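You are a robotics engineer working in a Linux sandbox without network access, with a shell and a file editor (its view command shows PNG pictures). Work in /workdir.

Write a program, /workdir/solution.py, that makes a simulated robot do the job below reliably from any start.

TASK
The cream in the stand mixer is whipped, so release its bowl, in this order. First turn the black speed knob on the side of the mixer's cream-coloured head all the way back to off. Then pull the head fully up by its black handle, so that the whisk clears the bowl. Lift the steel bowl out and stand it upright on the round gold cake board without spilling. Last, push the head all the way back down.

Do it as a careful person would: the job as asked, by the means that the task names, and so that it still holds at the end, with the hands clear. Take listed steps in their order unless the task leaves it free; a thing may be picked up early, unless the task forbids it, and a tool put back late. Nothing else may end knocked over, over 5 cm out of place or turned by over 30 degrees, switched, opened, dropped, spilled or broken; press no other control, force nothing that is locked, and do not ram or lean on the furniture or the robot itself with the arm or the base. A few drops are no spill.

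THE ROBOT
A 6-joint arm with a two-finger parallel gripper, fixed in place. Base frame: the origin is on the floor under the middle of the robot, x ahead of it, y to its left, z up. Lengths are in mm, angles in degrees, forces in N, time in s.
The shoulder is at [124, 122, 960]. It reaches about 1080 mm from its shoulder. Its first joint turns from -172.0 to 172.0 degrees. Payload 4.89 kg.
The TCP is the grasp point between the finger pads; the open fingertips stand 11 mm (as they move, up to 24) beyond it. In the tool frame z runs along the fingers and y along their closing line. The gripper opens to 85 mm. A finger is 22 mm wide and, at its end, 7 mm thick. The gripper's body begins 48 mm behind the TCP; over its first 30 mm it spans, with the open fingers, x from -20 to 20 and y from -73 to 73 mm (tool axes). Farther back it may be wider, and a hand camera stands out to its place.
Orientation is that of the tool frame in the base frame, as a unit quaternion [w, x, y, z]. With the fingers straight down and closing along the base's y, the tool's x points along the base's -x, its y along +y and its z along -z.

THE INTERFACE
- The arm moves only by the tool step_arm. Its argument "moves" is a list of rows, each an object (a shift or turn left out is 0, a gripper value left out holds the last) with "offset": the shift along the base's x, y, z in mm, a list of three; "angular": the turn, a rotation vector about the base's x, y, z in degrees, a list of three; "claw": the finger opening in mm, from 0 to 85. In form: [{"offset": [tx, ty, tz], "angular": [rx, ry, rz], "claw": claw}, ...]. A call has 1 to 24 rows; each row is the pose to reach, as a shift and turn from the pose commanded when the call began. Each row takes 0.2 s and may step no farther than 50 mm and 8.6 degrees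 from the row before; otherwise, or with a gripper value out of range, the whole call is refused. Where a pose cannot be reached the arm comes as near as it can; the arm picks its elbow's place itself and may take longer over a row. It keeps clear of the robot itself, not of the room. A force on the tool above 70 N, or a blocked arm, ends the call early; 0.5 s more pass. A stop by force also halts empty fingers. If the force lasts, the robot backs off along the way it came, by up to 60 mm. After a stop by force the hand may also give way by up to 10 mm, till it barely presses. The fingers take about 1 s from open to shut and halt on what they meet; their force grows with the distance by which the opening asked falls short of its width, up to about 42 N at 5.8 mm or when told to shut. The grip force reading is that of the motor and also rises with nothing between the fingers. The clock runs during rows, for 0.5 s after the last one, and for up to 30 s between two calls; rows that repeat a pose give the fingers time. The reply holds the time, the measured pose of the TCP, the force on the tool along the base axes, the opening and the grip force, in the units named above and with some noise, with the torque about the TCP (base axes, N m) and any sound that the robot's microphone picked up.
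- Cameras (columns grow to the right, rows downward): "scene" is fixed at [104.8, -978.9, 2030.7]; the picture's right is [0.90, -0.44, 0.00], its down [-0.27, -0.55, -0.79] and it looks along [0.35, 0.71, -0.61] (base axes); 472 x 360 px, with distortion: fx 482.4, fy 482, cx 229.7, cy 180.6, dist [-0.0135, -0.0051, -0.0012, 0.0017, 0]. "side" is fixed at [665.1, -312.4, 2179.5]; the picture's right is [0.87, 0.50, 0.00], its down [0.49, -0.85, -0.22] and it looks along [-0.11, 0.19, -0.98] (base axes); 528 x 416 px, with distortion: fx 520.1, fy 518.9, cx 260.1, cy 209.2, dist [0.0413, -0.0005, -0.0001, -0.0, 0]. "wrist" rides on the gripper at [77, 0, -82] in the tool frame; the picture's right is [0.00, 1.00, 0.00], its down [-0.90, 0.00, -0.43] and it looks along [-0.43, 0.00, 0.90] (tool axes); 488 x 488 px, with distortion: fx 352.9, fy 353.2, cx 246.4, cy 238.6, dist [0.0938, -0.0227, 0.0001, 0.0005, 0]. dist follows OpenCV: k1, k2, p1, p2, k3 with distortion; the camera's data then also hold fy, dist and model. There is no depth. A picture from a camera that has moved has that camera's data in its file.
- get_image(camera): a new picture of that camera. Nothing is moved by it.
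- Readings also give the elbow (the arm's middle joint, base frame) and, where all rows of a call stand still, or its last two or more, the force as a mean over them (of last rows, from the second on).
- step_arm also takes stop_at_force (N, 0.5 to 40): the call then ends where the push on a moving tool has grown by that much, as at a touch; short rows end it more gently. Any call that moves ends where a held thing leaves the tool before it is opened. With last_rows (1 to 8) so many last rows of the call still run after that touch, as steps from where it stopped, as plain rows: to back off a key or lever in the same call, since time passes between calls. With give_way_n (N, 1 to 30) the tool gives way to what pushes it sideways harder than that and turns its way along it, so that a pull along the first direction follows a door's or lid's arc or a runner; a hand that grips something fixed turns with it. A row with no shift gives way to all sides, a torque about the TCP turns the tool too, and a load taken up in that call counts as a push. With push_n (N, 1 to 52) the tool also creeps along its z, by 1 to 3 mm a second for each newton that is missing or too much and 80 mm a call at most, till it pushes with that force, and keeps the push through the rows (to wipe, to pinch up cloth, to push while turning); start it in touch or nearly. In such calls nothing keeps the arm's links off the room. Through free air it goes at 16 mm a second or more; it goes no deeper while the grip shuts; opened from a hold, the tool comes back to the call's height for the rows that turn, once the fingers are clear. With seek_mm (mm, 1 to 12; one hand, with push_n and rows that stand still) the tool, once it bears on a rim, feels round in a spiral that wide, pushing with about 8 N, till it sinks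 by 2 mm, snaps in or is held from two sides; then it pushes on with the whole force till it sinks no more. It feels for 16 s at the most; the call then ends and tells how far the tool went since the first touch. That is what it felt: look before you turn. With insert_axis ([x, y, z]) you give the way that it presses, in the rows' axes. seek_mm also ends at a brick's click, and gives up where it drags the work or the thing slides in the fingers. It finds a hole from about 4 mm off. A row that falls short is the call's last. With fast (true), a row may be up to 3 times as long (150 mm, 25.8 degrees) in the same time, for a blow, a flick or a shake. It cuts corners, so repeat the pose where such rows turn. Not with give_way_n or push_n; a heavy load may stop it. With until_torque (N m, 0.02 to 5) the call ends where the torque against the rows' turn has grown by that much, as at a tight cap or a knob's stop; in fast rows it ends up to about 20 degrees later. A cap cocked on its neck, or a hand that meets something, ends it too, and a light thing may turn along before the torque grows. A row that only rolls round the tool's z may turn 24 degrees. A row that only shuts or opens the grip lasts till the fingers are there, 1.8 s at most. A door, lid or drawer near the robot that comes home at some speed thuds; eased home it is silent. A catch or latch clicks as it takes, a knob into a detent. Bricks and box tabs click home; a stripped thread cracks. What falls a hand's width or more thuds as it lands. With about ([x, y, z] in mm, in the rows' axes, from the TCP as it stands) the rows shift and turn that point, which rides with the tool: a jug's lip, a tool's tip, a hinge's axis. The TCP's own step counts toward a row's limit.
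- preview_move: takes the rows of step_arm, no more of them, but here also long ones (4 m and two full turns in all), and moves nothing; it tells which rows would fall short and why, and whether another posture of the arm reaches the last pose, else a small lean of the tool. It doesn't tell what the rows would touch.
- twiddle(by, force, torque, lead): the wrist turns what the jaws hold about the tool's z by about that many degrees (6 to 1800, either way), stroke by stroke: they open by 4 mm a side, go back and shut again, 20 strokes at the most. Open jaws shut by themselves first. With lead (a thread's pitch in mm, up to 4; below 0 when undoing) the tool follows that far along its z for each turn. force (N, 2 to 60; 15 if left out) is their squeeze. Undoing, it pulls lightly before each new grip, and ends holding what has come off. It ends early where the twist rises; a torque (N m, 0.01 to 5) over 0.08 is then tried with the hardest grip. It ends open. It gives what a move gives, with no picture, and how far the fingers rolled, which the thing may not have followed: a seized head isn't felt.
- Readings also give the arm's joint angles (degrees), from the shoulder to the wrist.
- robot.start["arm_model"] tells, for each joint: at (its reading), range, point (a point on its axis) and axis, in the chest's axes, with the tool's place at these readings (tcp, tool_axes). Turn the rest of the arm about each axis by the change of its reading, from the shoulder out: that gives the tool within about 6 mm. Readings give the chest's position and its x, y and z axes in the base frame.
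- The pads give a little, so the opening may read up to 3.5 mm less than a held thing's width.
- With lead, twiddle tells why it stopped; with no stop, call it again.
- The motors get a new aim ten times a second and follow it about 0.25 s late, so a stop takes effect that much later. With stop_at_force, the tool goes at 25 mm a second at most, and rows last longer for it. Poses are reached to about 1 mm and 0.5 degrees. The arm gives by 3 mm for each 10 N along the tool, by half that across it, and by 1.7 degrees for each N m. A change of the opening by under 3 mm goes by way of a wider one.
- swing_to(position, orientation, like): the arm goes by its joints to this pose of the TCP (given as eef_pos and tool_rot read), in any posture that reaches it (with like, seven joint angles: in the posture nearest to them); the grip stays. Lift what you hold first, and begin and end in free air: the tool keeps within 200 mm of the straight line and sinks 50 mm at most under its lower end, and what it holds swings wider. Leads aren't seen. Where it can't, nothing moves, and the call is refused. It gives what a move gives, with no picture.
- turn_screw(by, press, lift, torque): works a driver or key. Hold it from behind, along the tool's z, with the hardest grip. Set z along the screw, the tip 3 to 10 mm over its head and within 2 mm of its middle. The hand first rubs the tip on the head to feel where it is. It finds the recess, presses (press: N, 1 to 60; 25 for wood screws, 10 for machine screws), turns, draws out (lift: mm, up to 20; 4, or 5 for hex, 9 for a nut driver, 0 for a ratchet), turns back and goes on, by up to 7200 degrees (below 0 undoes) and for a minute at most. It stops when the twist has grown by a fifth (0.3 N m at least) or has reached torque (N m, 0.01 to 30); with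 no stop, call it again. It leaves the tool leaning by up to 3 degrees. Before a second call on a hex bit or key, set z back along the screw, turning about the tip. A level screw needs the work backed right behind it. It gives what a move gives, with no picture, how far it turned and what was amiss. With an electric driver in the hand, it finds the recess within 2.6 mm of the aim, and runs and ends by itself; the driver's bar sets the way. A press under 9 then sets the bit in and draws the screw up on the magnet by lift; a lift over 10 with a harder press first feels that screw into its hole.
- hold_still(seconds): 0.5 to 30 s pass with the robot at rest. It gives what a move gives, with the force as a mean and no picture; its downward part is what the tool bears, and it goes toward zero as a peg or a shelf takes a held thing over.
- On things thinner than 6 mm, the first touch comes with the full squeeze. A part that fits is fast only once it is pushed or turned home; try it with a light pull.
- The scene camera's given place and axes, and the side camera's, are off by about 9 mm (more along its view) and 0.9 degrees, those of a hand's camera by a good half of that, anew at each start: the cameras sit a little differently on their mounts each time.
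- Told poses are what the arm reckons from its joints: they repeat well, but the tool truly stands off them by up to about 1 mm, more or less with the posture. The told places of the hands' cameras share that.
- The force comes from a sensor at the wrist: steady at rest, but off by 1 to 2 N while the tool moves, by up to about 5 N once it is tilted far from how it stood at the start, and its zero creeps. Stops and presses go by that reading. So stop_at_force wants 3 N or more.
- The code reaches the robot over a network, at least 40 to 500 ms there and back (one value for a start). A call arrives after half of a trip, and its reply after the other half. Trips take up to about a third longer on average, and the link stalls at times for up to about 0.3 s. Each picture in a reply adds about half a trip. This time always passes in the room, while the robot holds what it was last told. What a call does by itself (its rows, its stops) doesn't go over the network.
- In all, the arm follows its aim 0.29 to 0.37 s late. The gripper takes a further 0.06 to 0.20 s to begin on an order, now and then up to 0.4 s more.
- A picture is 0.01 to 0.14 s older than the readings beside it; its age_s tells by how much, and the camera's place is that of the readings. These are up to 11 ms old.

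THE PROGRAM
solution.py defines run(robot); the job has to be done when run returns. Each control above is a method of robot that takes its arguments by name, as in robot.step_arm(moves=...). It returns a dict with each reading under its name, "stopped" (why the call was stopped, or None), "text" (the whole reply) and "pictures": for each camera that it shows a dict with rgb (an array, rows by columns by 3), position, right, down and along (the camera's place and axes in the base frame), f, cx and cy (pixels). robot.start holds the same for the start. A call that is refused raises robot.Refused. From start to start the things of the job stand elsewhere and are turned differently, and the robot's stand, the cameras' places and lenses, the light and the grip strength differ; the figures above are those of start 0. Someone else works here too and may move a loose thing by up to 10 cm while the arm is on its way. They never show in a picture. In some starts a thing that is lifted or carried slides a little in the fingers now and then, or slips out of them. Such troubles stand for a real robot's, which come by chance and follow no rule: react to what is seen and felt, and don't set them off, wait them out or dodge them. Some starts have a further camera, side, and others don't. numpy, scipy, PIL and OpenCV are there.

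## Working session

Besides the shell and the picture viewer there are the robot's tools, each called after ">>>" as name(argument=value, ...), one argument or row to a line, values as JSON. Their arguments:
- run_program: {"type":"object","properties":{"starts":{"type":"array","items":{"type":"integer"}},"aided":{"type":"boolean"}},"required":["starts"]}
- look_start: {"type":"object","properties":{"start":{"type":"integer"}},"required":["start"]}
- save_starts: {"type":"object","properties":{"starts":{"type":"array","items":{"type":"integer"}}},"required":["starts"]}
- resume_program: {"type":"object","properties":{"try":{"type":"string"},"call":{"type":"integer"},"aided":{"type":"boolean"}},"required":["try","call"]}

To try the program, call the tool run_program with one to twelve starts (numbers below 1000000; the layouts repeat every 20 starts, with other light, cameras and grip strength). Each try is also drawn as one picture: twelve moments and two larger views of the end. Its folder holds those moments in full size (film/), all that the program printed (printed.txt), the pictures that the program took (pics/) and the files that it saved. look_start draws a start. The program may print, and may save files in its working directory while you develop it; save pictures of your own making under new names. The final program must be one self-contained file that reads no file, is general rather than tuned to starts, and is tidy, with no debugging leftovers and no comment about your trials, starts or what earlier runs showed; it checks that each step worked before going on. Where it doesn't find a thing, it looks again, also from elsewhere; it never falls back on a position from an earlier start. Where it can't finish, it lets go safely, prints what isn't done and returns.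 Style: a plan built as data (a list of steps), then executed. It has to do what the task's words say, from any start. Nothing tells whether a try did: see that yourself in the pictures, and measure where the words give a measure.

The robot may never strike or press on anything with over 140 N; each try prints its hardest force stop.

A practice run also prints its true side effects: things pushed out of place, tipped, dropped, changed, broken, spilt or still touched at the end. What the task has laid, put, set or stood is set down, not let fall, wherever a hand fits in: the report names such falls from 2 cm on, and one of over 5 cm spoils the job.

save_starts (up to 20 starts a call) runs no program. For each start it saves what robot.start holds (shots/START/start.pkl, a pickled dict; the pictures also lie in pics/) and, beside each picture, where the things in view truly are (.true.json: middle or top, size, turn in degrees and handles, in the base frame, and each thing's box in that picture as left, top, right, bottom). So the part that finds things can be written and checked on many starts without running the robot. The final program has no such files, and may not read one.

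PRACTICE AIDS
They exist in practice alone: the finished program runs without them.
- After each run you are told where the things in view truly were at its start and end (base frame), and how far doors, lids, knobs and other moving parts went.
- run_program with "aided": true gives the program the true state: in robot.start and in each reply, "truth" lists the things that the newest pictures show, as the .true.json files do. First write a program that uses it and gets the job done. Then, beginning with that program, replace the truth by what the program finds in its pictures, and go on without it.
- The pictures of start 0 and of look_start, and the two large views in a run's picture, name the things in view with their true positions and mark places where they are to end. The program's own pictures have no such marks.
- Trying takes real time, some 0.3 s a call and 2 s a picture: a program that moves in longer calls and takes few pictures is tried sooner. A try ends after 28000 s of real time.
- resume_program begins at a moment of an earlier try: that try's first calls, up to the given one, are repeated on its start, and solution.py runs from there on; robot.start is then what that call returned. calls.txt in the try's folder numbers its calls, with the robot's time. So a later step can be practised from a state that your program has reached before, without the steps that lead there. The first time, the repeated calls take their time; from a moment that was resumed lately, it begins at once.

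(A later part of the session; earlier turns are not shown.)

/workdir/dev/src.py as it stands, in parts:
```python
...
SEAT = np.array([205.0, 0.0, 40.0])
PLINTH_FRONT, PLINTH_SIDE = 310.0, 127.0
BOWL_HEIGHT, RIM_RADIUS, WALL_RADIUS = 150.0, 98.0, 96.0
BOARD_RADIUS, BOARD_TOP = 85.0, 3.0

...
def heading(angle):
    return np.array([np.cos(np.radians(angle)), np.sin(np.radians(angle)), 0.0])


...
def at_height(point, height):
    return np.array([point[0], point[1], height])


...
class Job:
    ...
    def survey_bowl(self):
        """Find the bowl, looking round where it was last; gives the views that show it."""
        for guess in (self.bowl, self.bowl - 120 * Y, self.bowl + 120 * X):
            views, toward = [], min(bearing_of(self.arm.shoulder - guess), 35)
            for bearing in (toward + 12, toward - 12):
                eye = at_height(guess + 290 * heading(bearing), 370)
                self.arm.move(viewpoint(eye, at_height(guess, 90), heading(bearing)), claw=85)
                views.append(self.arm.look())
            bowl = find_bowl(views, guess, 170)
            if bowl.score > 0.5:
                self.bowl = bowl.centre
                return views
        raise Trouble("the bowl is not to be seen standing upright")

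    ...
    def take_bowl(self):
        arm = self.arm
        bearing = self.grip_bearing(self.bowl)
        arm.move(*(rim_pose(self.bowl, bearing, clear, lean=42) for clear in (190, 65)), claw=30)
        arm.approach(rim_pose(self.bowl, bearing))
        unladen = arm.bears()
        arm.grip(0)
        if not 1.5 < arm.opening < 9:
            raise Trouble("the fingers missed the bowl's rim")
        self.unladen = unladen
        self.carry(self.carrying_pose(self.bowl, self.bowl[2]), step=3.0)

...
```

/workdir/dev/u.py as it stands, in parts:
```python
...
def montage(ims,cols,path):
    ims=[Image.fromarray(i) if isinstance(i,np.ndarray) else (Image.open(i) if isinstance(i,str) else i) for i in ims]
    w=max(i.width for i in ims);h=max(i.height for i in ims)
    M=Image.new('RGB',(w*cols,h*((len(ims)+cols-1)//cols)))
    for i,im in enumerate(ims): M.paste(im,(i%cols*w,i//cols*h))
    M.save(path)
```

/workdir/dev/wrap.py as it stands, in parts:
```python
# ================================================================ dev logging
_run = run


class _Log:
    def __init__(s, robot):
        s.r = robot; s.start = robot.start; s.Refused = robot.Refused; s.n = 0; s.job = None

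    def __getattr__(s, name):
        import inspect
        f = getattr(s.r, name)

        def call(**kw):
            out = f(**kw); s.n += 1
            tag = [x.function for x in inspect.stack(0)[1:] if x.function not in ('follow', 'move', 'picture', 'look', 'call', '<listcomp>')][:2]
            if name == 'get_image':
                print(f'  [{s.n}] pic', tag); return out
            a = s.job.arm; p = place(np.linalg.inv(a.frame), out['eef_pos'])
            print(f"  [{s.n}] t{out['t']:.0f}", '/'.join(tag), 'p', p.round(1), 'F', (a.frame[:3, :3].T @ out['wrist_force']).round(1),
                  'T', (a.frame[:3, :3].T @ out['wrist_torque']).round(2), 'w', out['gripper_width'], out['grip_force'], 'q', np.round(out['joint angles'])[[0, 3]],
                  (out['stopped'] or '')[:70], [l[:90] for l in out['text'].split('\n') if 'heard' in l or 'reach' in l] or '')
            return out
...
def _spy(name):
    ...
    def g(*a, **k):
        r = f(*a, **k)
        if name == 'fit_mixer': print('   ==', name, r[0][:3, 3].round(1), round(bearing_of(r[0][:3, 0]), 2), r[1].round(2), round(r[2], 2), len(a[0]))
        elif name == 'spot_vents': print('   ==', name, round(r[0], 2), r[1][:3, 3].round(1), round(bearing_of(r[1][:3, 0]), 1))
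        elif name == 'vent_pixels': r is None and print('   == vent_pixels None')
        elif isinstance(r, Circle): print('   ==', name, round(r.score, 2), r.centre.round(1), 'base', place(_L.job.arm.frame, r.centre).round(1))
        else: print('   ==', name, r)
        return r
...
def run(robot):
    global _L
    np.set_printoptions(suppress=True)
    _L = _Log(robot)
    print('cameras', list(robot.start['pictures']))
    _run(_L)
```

```bash
cd /workdir/dev; python3 - <<'E'
s=open('src.py').read()
s=s.replace("""                eye = at_height(guess + 290 * heading(bearing), 370)
""","""                eye = at_height(guess + 290 * heading(bearing), 370)
                eye[0] = max(eye[0], CLEAR_OF_WHISK)
""")
s=s.replace("PLINTH_FRONT, PLINTH_SIDE = 310.0, 127.0\n","PLINTH_FRONT, PLINTH_SIDE = 310.0, 127.0\nCLEAR_OF_WHISK = 450.0  # from this x on, the hand camera may pass the raised head\n")
open('src.py','w').write(s)
E
python3 mock.py 2>&1 | grep -v "{}"; cat src.py wrap.py > ../solution.py
```

```text
131.99999999999997
locate_mixer {'elbow': (14, 18), 'q0': (-68, 18)}
switch_off {'mw': (57, 3), 'head': (-4, 10), 'q0': (-73, 10)}
read_knob {'mw': (45, 0), 'q0': (-76, 10)}
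knob_is_off {'q0': (-75, 10)}
raise_head {'head': (30, 10), 'q0': (-68, 10)}
read_head {'head': (45, 10)}
move_bowl {'arm-beater': (39, 19)}
survey_bowl {'beater': (58, 10), 'q0': (-68, 10)}
take_bowl {'beater': (12, 10), 'arm-beater': (57, 7)}
sight_board {'beater': (16, 19), 'arm-beater': (43, 19)}
set_down {'arm-beater': (59, 11)}
```

>>> run_program(
  starts=[0,19],
)

```text
start 0: the program ran to its end; ended at 160 s after 81 calls; force stops 0; side effects: none; picture: runs/006_start0/film.png
truly, at the start (base frame, mm): stand mixer speed dial middle [630.0, -407.0, 1198.0], turned to 40.0 degrees (shut 0.0, open 120.0); stand mixer head middle [629.0, -303.0, 1196.0], turned to -0.0 degrees (shut 0.0, open 50.0); mixer bowl middle [558.0, -259.0, 1026.0], turned -135.0 degrees; cake board middle [718.0, 133.0, 911.0], turned 180.0 degrees
truly, at the end (base frame, mm): stand mixer speed dial middle [630.0, -407.0, 1198.0], turned to 0.0 degrees (shut 0.0, open 120.0); stand mixer head middle [629.0, -303.0, 1196.0], turned to -0.0 degrees (shut 0.0, open 50.0); mixer bowl middle [705.0, 114.0, 988.0], turned -133.0 degrees; cake board middle [718.0, 133.0, 911.0], turned 180.0 degrees; stand mixer beater middle [571.0, -246.0, 1041.0], turned to 11204.0 degrees (shut 0.0, open 180.0)
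truly, parts that move: stand mixer speed dial turns from 0 (shut) to 120 (open) degrees: 40 at the start, -0 to 40 on the way, 0 at the end; stand mixer head turns from 0 (shut) to 50 (open) degrees: -0 at the start, -0 to 50 on the way, -0 at the end; stand mixer beater turns from 0 (shut) to 180 (open) degrees: 5505 at the start, 5505 to 11204 on the way, 11204 at the end; microwave door turns from 0 (shut) to 100 (open) degrees: 0 at the start, 0 to 0 on the way, 0 at the end; colouring pump slides from 0 (shut) to 13 (open) mm: -0 at the start, -0 to -0 on the way, -0 at the end
[ 370.6 -468.7  136.3] F [-0.9 -3.9  0. ] T [-0.73  0.13  0.03] w 6.5 42.2 q [14. 72.]  
  [63] t123 grip/set_down p [ 370.8 -468.5  136.4] F [-0.5 -0.1 -1.5] T [0.01 0.09 0.02] w 30.0 0.1 q [14. 72.]  
  [64] t125 back_off/set_down p [ 404.9 -471.2  192. ] F [-0.5 -0.4 -1.4] T [0.03 0.12 0.  ] w 30.0 0.1 q [16. 67.]  
  [65] t127 survey_bowl/bowl_is_on_board p [ 498.3 -233.3  320.1] F [ 0.5  0.1 -0.6] T [-0.01  0.08 -0.03] w 84.7 0.0 q [-2. 96.]  
  [66] pic ['survey_bowl', 'bowl_is_on_board']
  [67] t129 survey_bowl/bowl_is_on_board p [ 543.2 -297.6  320.8] F [ 0.1 -0.1 -0.8] T [-0.01  0.08  0.01] w 84.7 0.0 q [13. 88.]  
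  [68] pic ['survey_bowl', 'bowl_is_on_board']
   == find_bowl 0.95 [ 369.2 -366.9    3. ] base [716.1 128.1 915.2]
   == find_board 0.42 [ 370.7 -371.4    3. ] base [718.3 132.3 915.2]
Done: stand the bowl on the cake board
  [69] t135 lower_head/carry_out p [240.4   0.1 567.3] F [-0.1 -0.  -1.8] T [-0.02  0.23  0.04] w 84.7 0.1 q [-37.  66.]  
  [70] t136 lower_head/carry_out p [227.6   1.4 574.2] F [-0.7 -0.3 -2. ] T [0.03 0.2  0.02] w 84.7 0.1 q [-37.  64.]  
  [71] t137 read_head/swing_head p [196.2   1.6 542.5] F [-0.1 -0.  -1.7] T [-0.02  0.21  0.05] w 44.8 0.1 q [-37.  68.]  
  [72] pic ['read_head', 'swing_head']
   == head_angle 49.647482456912435
  [73] t140 approach/swing_head p [158.    0.  503.1] F [-0.6 -0.7 -1.9] T [ 0.05  0.19 -0.01] w 44.8 0.1 q [-38.  72.]  
  [74] t142 grip/swing_head p [158.    0.  503.3] F [-0.9 -0.5 -1.2] T [0.03 0.34 0.03] w 10.8 41.8 q [-38.  72.]  
  [75] t147 swing_head/lower_head p [306.4   0.5 303.8] F [ 2.1  0.3 -2. ] T [ 0.27  0.47 -0.13] w 10.8 41.8 q [-31. 133.]  
  [76] t152 swing_head/lower_head p [309.1   0.7 289.6] F [-0.9 -1.8 -0.9] T [ 0.15  0.47 -0.1 ] w 10.8 42.0 q [-31. 136.] stopped in row 20: the force on the tool changed by as much as was ask ['heard: click']
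  [77] t153 grip/swing_head p [308.2   0.2 289.7] F [-0.3 -1.5 -2.3] T [ 0.05  0.37 -0.12] w 45.2 0.1 q [-31. 136.]  
  [78] t155 back_off/swing_head p [337.3   0.1 298.9] F [-0.3 -1.6 -2.4] T [ 0.05  0.38 -0.15] w 45.2 0.2 q [-30. 137.]  
  [79] t156 read_head/head_is_down p [360.1  -1.2 308.1] F [-0.3 -1.5 -3. ] T [ 0.06  0.45 -0.13] w 45.2 0.1 q [-27. 137.]  
  [80] pic ['read_head', 'head_is_down']
   == head_angle -0.11554598611957934
Done: push the head all the way down
  [81] t160 withdraw/carry_out p [399.3 -21.1 480. ] F [-0.6 -0.1 -0.9] T [-0.    0.01 -0.02] w 85.1 0.0 q [-29.  76.]  
Done: take the hand clear

start 19: the program ran to its end; ended at 155 s after 78 calls; force stops 0; side effects: none; picture: runs/006_start19/film.png
truly, at the start (base frame, mm): stand mixer speed dial middle [736.0, -372.0, 1198.0], turned to 40.0 degrees (shut 0.0, open 120.0); stand mixer head middle [735.0, -268.0, 1196.0], turned to -0.0 degrees (shut 0.0, open 50.0); mixer bowl middle [664.0, -224.0, 1026.0], turned -135.0 degrees; cake board middle [881.0, 27.0, 911.0], turned -100.0 degrees
truly, at the end (base frame, mm): stand mixer speed dial middle [736.0, -372.0, 1198.0], turned to 0.0 degrees (shut 0.0, open 120.0); stand mixer head middle [735.0, -268.0, 1196.0], turned to -0.0 degrees (shut 0.0, open 50.0); mixer bowl middle [874.0, 8.0, 988.0], turned -113.0 degrees; cake board middle [881.0, 27.0, 911.0], turned -100.0 degrees; stand mixer beater middle [678.0, -211.0, 1041.0], turned to 11276.0 degrees (shut 0.0, open 180.0)
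truly, parts that move: stand mixer speed dial turns from 0 (shut) to 120 (open) degrees: 40 at the start, -0 to 40 on the way, 0 at the end; stand mixer head turns from 0 (shut) to 50 (open) degrees: -0 at the start, -0 to 50 on the way, -0 at the end; stand mixer beater turns from 0 (shut) to 180 (open) degrees: 5645.4 at the start, 5645.4 to 11276 on the way, 11276 at the end; microwave door turns from 0 (shut) to 100 (open) degrees: 0 at the start, 0 to 0 on the way, 0 at the end; top prep counter drawer slides from 0 (shut) to 475 (open) mm: 0 at the start, 0 to 0 on the way, 0 at the end; colouring pump slides from 0 (shut) to 13 (open) mm: -0 at the start, -0 to -0 on the way, -0 at the end; second prep counter drawer slides from 0 (shut) to 475 (open) mm: 0 at the start, 0 to 0 on the way, 0 at the end
-402.2  137. ] F [-0.6 -1.5 -2.4] T [-0.67 -0.25 -0.02] w 6.9 34.6 q [ 3. 57.]  
  [60] t116 bears/set_down p [ 262.  -402.1  137. ] F [-0.3 -2.  -1.6] T [-0.71 -0.19  0.  ] w 6.9 35.3 q [ 3. 57.]  
  [61] t120 grip/set_down p [ 261.7 -402.6  135.9] F [-1.1  0.  -0.1] T [-0.03 -0.08 -0.01] w 29.7 0.0 q [ 3. 56.]  
  [62] t121 back_off/set_down p [ 295.2 -393.7  194.1] F [-0.9  0.4  0.6] T [-0.04 -0.11 -0.01] w 29.7 0.1 q [ 4. 56.]  
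  [63] t124 survey_bowl/bowl_is_on_board p [ 378.4 -172.   322.4] F [-1.1 -0.4  0.1] T [ 0.05 -0.15 -0.03] w 85.2 0.1 q [-10.  82.]  
  [64] pic ['survey_bowl', 'bowl_is_on_board']
  [65] t125 survey_bowl/bowl_is_on_board p [ 402.5 -237.2  319.7] F [-1.4 -0.1 -0.2] T [-0.01 -0.13 -0.01] w 85.2 0.0 q [-1. 72.]  
  [66] pic ['survey_bowl', 'bowl_is_on_board']
   == find_bowl 0.91 [ 228.3 -311.7    3. ] base [881.2  26.4 912.8]
   == find_board 0.43 [ 228.3 -311.7    3. ] base [881.2  26.4 912.8]
Done: stand the bowl on the cake board
  [67] t131 lower_head/carry_out p [227.5   1.2 573.5] F [-0.6 -0.1 -0.5] T [-0.01  0.04 -0.05] w 85.2 0.1 q [-25.  51.]  
  [68] t132 read_head/swing_head p [195.8   0.8 541.5] F [-0.8  0.2  0.2] T [-0.04 -0.02 -0.03] w 45.3 0.1 q [-26.  54.]  
  [69] pic ['read_head', 'swing_head']
   == head_angle 49.890283010749975
  [70] t135 approach/swing_head p [156.7   0.  503.9] F [-0.9  0.2 -0.2] T [-0.04  0.01 -0.02] w 45.3 0.0 q [-27.  57.]  
  [71] t137 grip/swing_head p [156.9   0.1 503.8] F [-0.2  0.2  0.3] T [-0.07 -0.13 -0.19] w 10.8 34.9 q [-27.  57.]  
  [72] t142 swing_head/lower_head p [306.6  -0.1 304.2] F [ 1.6  2.7 -0.2] T [-0.06  0.09  0.28] w 10.8 34.9 q [-17. 120.]  
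  [73] t146 swing_head/lower_head p [309.2  -0.1 290.6] F [ 0.4 -0.6  0.7] T [-0.07  0.11  0.15] w 10.8 34.9 q [-17. 122.] stopped in row 18: the force on the tool changed by as much as was ask ['heard: click']
  [74] t148 grip/swing_head p [308.3   0.3 290.8] F [-1.3  1.4 -0.5] T [-0.08  0.04  0.15] w 45.3 0.0 q [-17. 122.]  
  [75] t149 back_off/swing_head p [336.5  -0.1 300.4] F [-1.6  1.7 -0.3] T [-0.11  0.01  0.16] w 45.3 0.1 q [-15. 124.]  
  [76] t150 read_head/head_is_down p [358.5   0.1 308.6] F [-1.1  1.  -0.1] T [-0.07 -0.01  0.06] w 45.3 0.0 q [-13. 125.]  
  [77] pic ['read_head', 'head_is_down']
   == head_angle 0.10695932843956957
Done: push the head all the way down
  [78] t155 withdraw/carry_out p [398.8 -19.6 480.2] F [-0.6 -0.1 -0.7] T [-0.01  0.03 -0.05] w 85.2 0.0 q [-17.  65.]  
Done: take the hand clear
```

```bash
cd /workdir; ls runs; cut -c1-230 runs/006_start0/printed.txt | sed 's/  */ /g' | head -95
```

```text
002_start10
003_start10
004_start10
005_start10
006_start0
006_start19
cameras ['scene', 'wrist', 'side']
 == spot_vents 0.87 [ 671.2 -371.2 1259. ] 135.0
 == spot_vents 0.86 [ 680.1 -358.9 1259. ] 135.0
 [1] t5 locate_mixer/carry_out p [ 392.2 -201.6 1496.8] F [ 0. 0.2 -1.1] T [-0.07 -0.09 0. ] w 85.1 0.0 q [-59. 50.] 
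 [2] pic ['sight_vents', 'locate_mixer']
 == spot_vents 0.96 [ 691.6 -364.5 1259. ] 133.0
 [3] t8 locate_mixer/carry_out p [135.5 27.3 462.5] F [-0.9 -0.8 -1.4] T [ 0.07 0.07 -0.01] w 85.1 0.0 q [-40. 68.] 
 [4] pic ['sight_vents', 'locate_mixer']
 == spot_vents 0.94 [ 45. 0.1 349. ] 2.0
 [5] t11 locate_mixer/carry_out p [188.7 -0. 476.6] F [-0.3 0.3 -1.1] T [-0.07 0.06 0.01] w 85.1 0.1 q [-38. 52.] 
 [6] pic ['sight_vents', 'locate_mixer']
 == spot_vents 0.94 [ 43.5 1.5 349. ] 0.0
 [7] t15 locate_mixer/carry_out p [117. 11.9 454.3] F [-0.2 -0.8 -1.6] T [ 0.02 0.16 -0.04] w 85.1 0.0 q [-47. 69.] 
 [8] pic ['sight_vents', 'locate_mixer']
 == spot_vents 0.91 [ 44.8 4.6 349. ] 2.0
 == fit_mixer [ 715.3 -392.4 912.2] 134.72 [ 1.22 -0.72 0.34 0.06 -0.39 -0.4 ] 0.22 4
Done: find the mixer
 [9] t17 switch_off/carry_out p [130.1 140. 420. ] F [ 0.9 -0.6 -1.5] T [ 0.01 0.21 -0.12] w 55.3 0.1 q [-67. 66.] 
 [10] t19 read_knob/switch_off p [ 52.6 195. 295.1] F [ 2. -0.8 -1. ] T [-0.02 0.2 -0.27] w 55.3 0.0 q [-73. 64.] 
 [11] pic ['read_knob', 'switch_off']
 == knob_angle 43
 [12] t21 switch_off/carry_out p [ 51.3 125.2 295.3] F [ 2.1 -1.1 -1.2] T [ 0.03 0.16 -0.27] w 55.3 0.0 q [-66. 50.] 
 [13] t23 approach/switch_off p [ 49.4 90.6 296.1] F [ 3. -0.6 -1. ] T [ 0.03 0.28 -0.35] w 55.3 0.0 q [-63. 51.] 
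 [14] t25 grip/switch_off p [ 49.6 90.6 296.1] F [ 6.4 0.6 -0.9] T [-0.02 0.23 -0.4 ] w 30.4 20.4 q [-63. 51.] 
 [15] t29 switch_off/carry_out p [ 53.8 90.8 295.4] F [ 6.1 -0.7 -1.6] T [-0.07 0.18 -0.29] w 30.4 20.5 q [-65. 76.] 
 [16] t30 grip/switch_off p [ 53.8 90.8 295.4] F [ 2.1 -1.1 -1.6] T [-0.06 0.25 -0.3 ] w 55.3 0.0 q [-65. 77.] 
 [17] t32 switch_off/carry_out p [ 52.8 125.4 295.6] F [ 1.9 -1.6 -1.4] T [ 0.01 0.21 -0.3 ] w 55.3 0.1 q [-68. 74.] 
 [18] t34 switch_off/carry_out p [ 49.2 125.6 296.2] F [ 2.6 -1.2 -0.8] T [ 0.06 0.23 -0.36] w 55.3 0.2 q [-66. 49.] 
 [19] t36 approach/switch_off p [ 49.5 90.3 295.6] F [ 2.8 -1. -0.6] T [ 0.09 0.25 -0.33] w 55.3 0.0 q [-63. 52.] 
 [20] t38 grip/switch_off p [ 49.3 90.4 295.7] F [ 2.1 -1.3 -0.4] T [ 0.13 0.21 -0.38] w 30.4 20.5 q [-63. 52.] 
 [21] t42 switch_off/carry_out p [ 54.4 90.7 296.3] F [ 5.2 -0.9 4.7] T [-0.11 -0.09 -0.17] w 30.4 24.0 q [-65. 76.] ['heard: click']
 [22] t44 grip/switch_off p [ 54.4 90.7 296.3] F [ 2. -1. -1.] T [ 0.01 0.21 -0.27] w 55.3 0.1 q [-65. 76.] 
 [23] t45 switch_off/carry_out p [ 53.1 125.3 294.5] F [ 2.6 -1.1 -1.4] T [-0.04 0.27 -0.32] w 55.3 0.1 q [-68. 75.] 
 [24] t46 read_knob/knob_is_off p [ 52.3 195.2 294.8] F [ 1.8 -1.2 -1.3] T [ 0.02 0.19 -0.27] w 55.3 0.0 q [-73. 65.] 
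 [25] pic ['read_knob', 'knob_is_off']
 == knob_angle 1
 [26] t49 knob_is_off/carry_out p [129.9 139.6 419.7] F [ 1.4 -1. -0.9] T [ 0.08 0.23 -0.15] w 55.3 0.0 q [-67. 66.] 
Done: turn the speed knob to off
 [27] t51 raise_head/carry_out p [380. 30.1 420.4] F [-0.4 -0.1 -2.1] T [-0.03 0.25 0.03] w 55.3 0.1 q [-38. 108.] 
 [28] t53 read_head/swing_head p [360.1 0. 309.5] F [ 0.1 -1.5 -2. ] T [ 0.07 0.35 -0.12] w 45.2 0.1 q [-28. 137.] 
 [29] pic ['read_head', 'swing_head']
 == head_angle -0.05000000000002469
 [30] t56 approach/swing_head p [308. -0. 291.2] F [ 0. -1.4 -2.3] T [ 0.04 0.38 -0.12] w 45.2 0.0 q [-31. 135.] 
 [31] t58 grip/swing_head p [308.5 -0.3 290. ] F [ 2.7 -1.4 -2.6] T [ 0.25 0.26 -0.08] w 10.8 41.6 q [-31. 135.] 
 [32] t63 swing_head/raise_head p [168. -0.6 497.8] F [ 0.1 -1.6 -6.5] T [0.11 0.13 0.19] w 10.8 41.7 q [-37. 76.] 
 [33] t67 swing_head/raise_head p [158. -0.7 504.2] F [-0.7 -1.8 -8.7] T [0.13 0.03 0.24] w 10.8 42.6 q [-38. 72.] stopped in row 15: the force on the tool changed by as much as was ask 
 [34] t68 grip/swing_head p [158. -0.7 504.2] F [-0.6 -0.8 -1.9] T [ 0.04 0.2 -0.04] w 45.2 0.1 q [-38. 71.] 
 [35] t70 back_off/swing_head p [178.9 -0.6 524.3] F [-0.9 -0.4 -1.9] T [ 0.02 0.16 -0.02] w 45.2 0.1 q [-37. 70.] 
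 [36] t71 read_head/head_is_up p [195.9 1.2 541.4] F [-0.4 -0.6 -1.7] T [ 0.05 0.19 -0.03] w 45.2 0.1 q [-37. 68.] 
 [37] pic ['read_head', 'head_is_up']
 == head_angle 49.74748245691246
Done: pull the head fully up
 [38] t74 move_bowl/carry_out p [400. -19.4 479.5] F [ 0. -0.3 -1.5] T [0.03 0.14 0.01] w 85.1 0.1 q [-29. 76.] 
 [39] t77 survey_board/move_bowl p [ 395.9 -273.2 345.6] F [ 0.2 -0.4 -0.2] T [ 0.06 0.05 -0.02] w 85.1 0.0 q [-9. 66.] 
 [40] pic ['survey_board', 'move_bowl']
 == find_board 0.93 [ 370. -372. 3.] base [719.2 132.2 915.2]
 [41] t80 survey_bowl/move_bowl p [366.1 99.3 319.4] F [-0.1 -0.4 -0.7] T [ 0.04 0.04 -0.02] w 85.1 0.0 q [-62. 104.] 
 [42] pic ['survey_bowl', 'move_bowl']
 [43] t82 survey_bowl/move_bowl p [392.3 25.1 319.6] F [-0.5 0.1 -0.9] T [-0.04 0.05 0. ] w 85.1 0.0 q [-41. 105.] 
 [44] pic ['survey_bowl', 'move_bowl']
 == find_bowl 0.92 [205. 0. 40.] base [ 571. -246.8 952.2]
 [45] t85 take_bowl/move_bowl p [248.3 -97.8 222.3] F [-0.1 -1. -1.4] T [ 0.11 0.2 -0.04] w 30.0 0.0 q [-21. 113.] 
 [46] t88 approach/take_bowl p [205. -96.8 175.6] F [-0.2 0.1 -1.4] T [-0.01 0.12 0.02] w 30.0 0.1 q [-25. 105.] 
 [47] t90 bears/take_bowl p [205.1 -96.8 175.6] F [-0.4 -0.6 -1.3] T [ 0.05 0.11 -0.02] w 30.0 0.1 q [-25. 105.] 
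 [48] t92 grip/take_bowl p [205. -95.6 174.3] F [-0.5 -0.2 -4.2] T [-0.78 0.04 -0.01] w 6.5 41.5 q [-25. 106.] 
 [49] t96 carry/take_bowl p [205. -95.8 199.2] F [-0.6 -0.6 -9.3] T [-0.78 0.02 -0.02] w 6.5 41.9 q [-25. 103.] 
 [50] t97 bears/carry p [205. -95.8 199.1] F [-0.4 -0.3 -9.7] T [-0.81 0.09 -0.01] w 6.5 42.1 q [-25. 103.] 
 [51] t102 carry/carry_to p [ 389.5 -298.2 199.1] F [-0.1 -0.1 -9.7] T [-0.86 0.11 0.02] w 6.5 41.8 q [ 6. 96.] 
 [52] t104 bears/carry p [ 389.4 -298.1 199.2] F [-0.4 -0.1 -9.4] T [-0.85 0.05 0.01] w 6.5 41.9 q [ 6. 96.] 
 [53] pic ['sight_board', 'move_bowl']
 == find_board 0.43 [ 370. -372. 3.] base [719.2 132.2 915.2]
 [54] t108 carry/carry_to p [ 369.6 -468.4 162.2] F [-0.6 0.1 -9.4] T [-0.88 0.02 0.03] w 6.8 41.6 q [13. 69.] 
 [55] t110 bears/carry p [ 369.6 -468.4 162.3] F [-0.3 0.3 -9.5] T [-0.91 0.07 0.06] w 6.8 42.0 q [13. 69.] 
 [56] pic ['move_bowl', 'carry_out']
 == find_board 0.11 [ 365.5 -370.5 3. ] base [721.3 128. 915.2]
 [57] t115 set_down/move_bowl p [ 370.6 -468.9 136.4] F [-1.1 -0.1 -8.1] T [-0.84 0.06 0.04] w 6.5 41.7 q [14. 72.] stopped in row 21: the force on the tool changed by as much as was ask 
 [58] t116 bears/set_down p [ 369.6 -468.4 137. ] F [-0.5 -0.2 -9.4] T [-0.85 0.04 0. ] w 6.5 41.2 q [14. 72.] 
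 [59] t117 set_down/move_bowl p [ 370.1 -468.7 136.4] F [-0.6 -2.3 -3.8] T [-0.82 0.07 0.04] w 6.5 41.6 q [14. 72.] 
 [60] t118 bears/set_down p [ 370.1 -468.6 136.4] F [-0.7 -3. -3.6] T [-0.76 0.14 0.03] w 6.8 41.7 q [14. 72.] 
 [61] t120 set_down/move_bowl p [ 370.6 -468.7 136.3] F [-1. -3.4 -0.1] T [-0.78 0.14 0.07] w 6.5 41.7 q [14. 72.] 
 [62] t121 bears/set_down p [ 370.6 -468.7 136.3] F [-0.9 -3.9 0. ] T [-0.73 0.13 0.03] w 6.5 42.2 q [14. 72.] 
 [63] t123 grip/set_down p [ 370.8 -468.5 136.4] F [-0.5 -0.1 -1.5] T [0.01 0.09 0.02] w 30.0 0.1 q [14. 72.] 
 [64] t125 back_off/set_down p [ 404.9 -471.2 192. ] F [-0.5 -0.4 -1.4] T [0.03 0.12 0. ] w 30.0 0.1 q [16. 67.] 
 [65] t127 survey_bowl/bowl_is_on_board p [ 498.3 -233.3 320.1] F [ 0.5 0.1 -0.6] T [-0.01 0.08 -0.03] w 84.7 0.0 q [-2. 96.] 
 [66] pic ['survey_bowl', 'bowl_is_on_board']
 [67] t129 survey_bowl/bowl_is_on_board p [ 543.2 -297.6 320.8] F [ 0.1 -0.1 -0.8] T [-0.01 0.08 0.01] w 84.7 0.0 q [13. 88.] 
 [68] pic ['survey_bowl', 'bowl_is_on_board']
 == find_bowl 0.95 [ 369.2 -366.9 3. ] base [716.1 128.1 915.2]
 == find_board 0.42 [ 370.7 -371.4 3. ] base [718.3 132.3 915.2]
Done: stand the bowl on the cake board
 [69] t135 lower_head/carry_out p [240.4 0.1 567.3] F [-0.1 -0. -1.8] T [-0.02 0.23 0.04] w 84.7 0.1 q [-37. 66.] 
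 [70] t136 lower_head/carry_out p [227.6 1.4 574.2] F [-0.7 -0.3 -2. ] T [0.03 0.2 0.02] w 84.7 0.1 q [-37. 64.] 
 [71] t137 read_head/swing_head p [196.2 1.6 542.5] F [-0.1 -0. -1.7] T [-0.02 0.21 0.05] w 44.8 0.1 q [-37. 68.] 
 [72] pic ['read_head', 'swing_head']
 == head_angle 49.647482456912435
```

View /workdir/runs/006_start0/film.png

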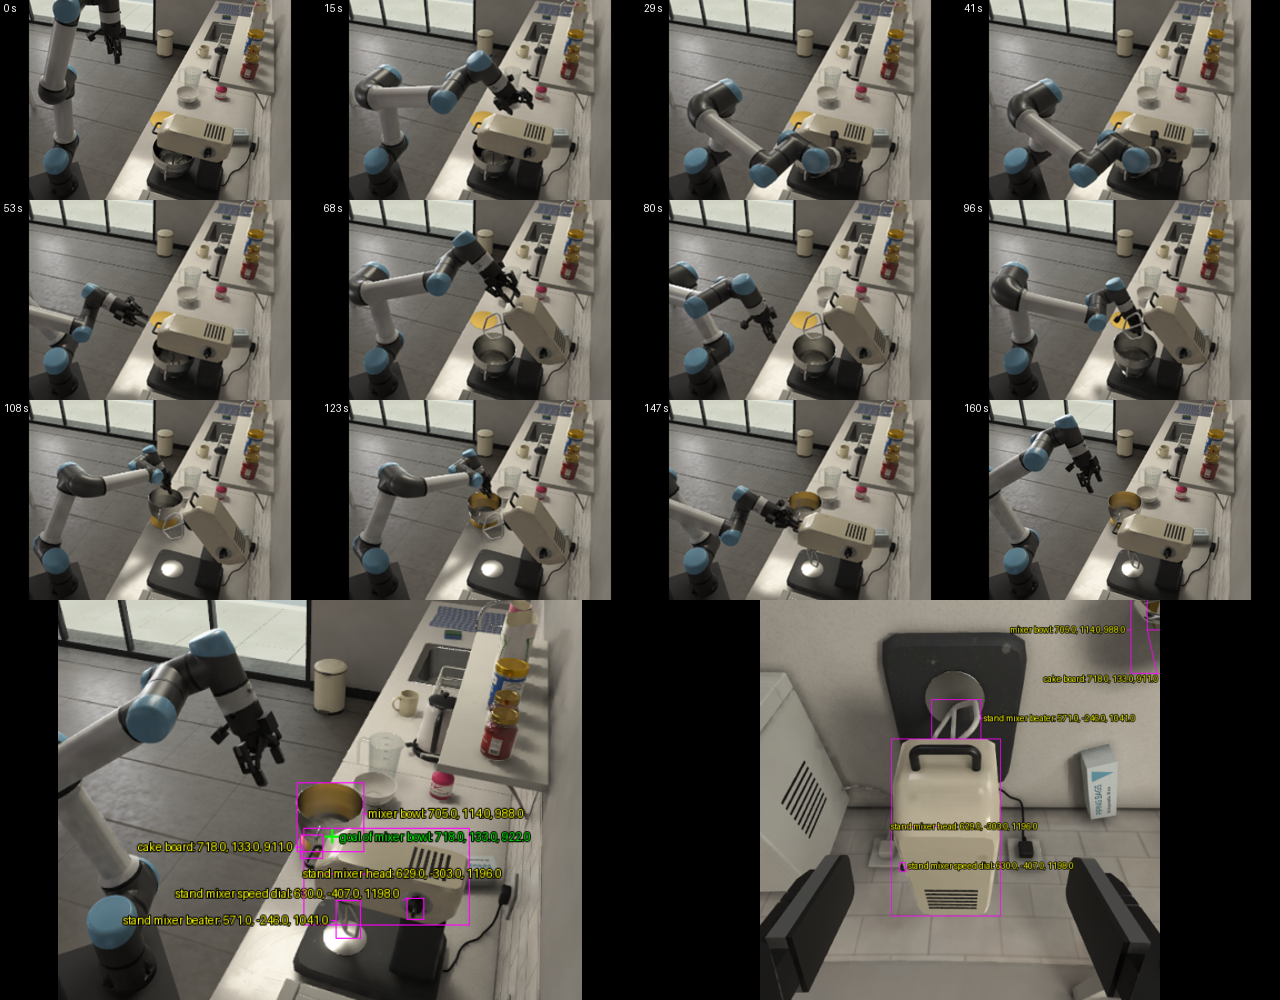

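```bash
cd /workdir/dev; python3 - <<'E'
s=open('wrap.py').read()
s=s.replace("_run = run\n","""_run = run
import builtins


def _p(*a):
    with open('log.txt', 'a') as f: builtins.print(*a, file=f)


def print(*a):
    _p(*a)
    if not a[0].startswith('Done'): builtins.print(*a)

""").replace(" print(f'  ["," _p(f'  [").replace(' print(f"  [',' _p(f"  [').replace("print('   ==","_p('   ==").replace("    print('cameras'","    builtins.print('cameras'")
open('wrap.py','w').write(s)
s=open('src.py').read()
s=s.replace("if not 1.5 < arm.opening < 9:","if not 1.5 < arm.opening < 12:")
open('src.py','w').write(s)
E
cat src.py wrap.py > ../solution.py; python3 -c "
from u import *
f=[f'../runs/006_start0/pics/{n:03d}_wrist.png' for n in (11,25,53,56)]+sorted(glob.glob('../runs/006_start19/pics/*wrist.png'))[-6:-2];print(f)
montage(f,4,'../pics/o.png')"; grep "==" ../runs/006_start19/printed.txt
```

```text
['../runs/006_start0/pics/011_wrist.png', '../runs/006_start0/pics/025_wrist.png', '../runs/006_start0/pics/053_wrist.png', '../runs/006_start0/pics/056_wrist.png', '../runs/006_start19/pics/069_wrist.png', '../runs/006_start19/pics/073_wrist.png', '../runs/006_start19/pics/083_wrist.png', '../runs/006_start19/pics/085_wrist.png']
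   == spot_vents 0.98 [ 802.  -328.8 1259. ] 135.0
   == spot_vents 0.94 [ 793.2 -334.1 1259. ] 135.0
   == spot_vents 0.96 [ 801. -332. 1259.] 135.0
   == spot_vents 0.93 [ 46.5  -6.  349. ] 0.0
   == spot_vents 0.97 [ 43.5   4.5 349. ] 0.0
   == spot_vents 0.9 [ 55.5   6.  349. ] 0.0
   == fit_mixer [ 823.3 -355.7  909.8] 135.16 [ 3.09 -5.23 -3.45  0.08 -0.02  0.11] 0.19 4
   == knob_angle 43
   == knob_angle 1
   == head_angle 0.09999999999997478
   == head_angle 49.84028301075
   == find_board 0.93 [ 229. -312.    3.] base [880.9  27.  912.8]
   == find_bowl 0.94 [205.   0.  40.] base [ 678.  -211.1  949.8]
   == find_board 0.49 [ 229. -312.    3.] base [880.9  27.  912.8]
   == find_board 0.11 [ 229. -312.    3.] base [880.9  27.  912.8]
   == find_bowl 0.91 [ 228.3 -311.7    3. ] base [881.2  26.4 912.8]
   == find_board 0.43 [ 228.3 -311.7    3. ] base [881.2  26.4 912.8]
   == head_angle 49.890283010749975
   == head_angle 0.10695932843956957Traceback (most recent call last):
  File "<string>", line 4, in <module>
    montage(f,4,'../pics/o.png')
    ~~~~~~~^^^^^^^^^^^^^^^^^^^^^
  File "/workdir/dev/u.py", line 37, in montage
    ims=[Image.fromarray(i) if isinstance(i,np.ndarray) else (Image.open(i) if isinstance(i,str) else i) for i in ims]
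                                                              ~~~~~~~~~~^^^
    fp = builtins.open(filename, "rb")
FileNotFoundError: [Errno 2] No such file or directory: '../runs/006_start0/pics/011_wrist.png'
```

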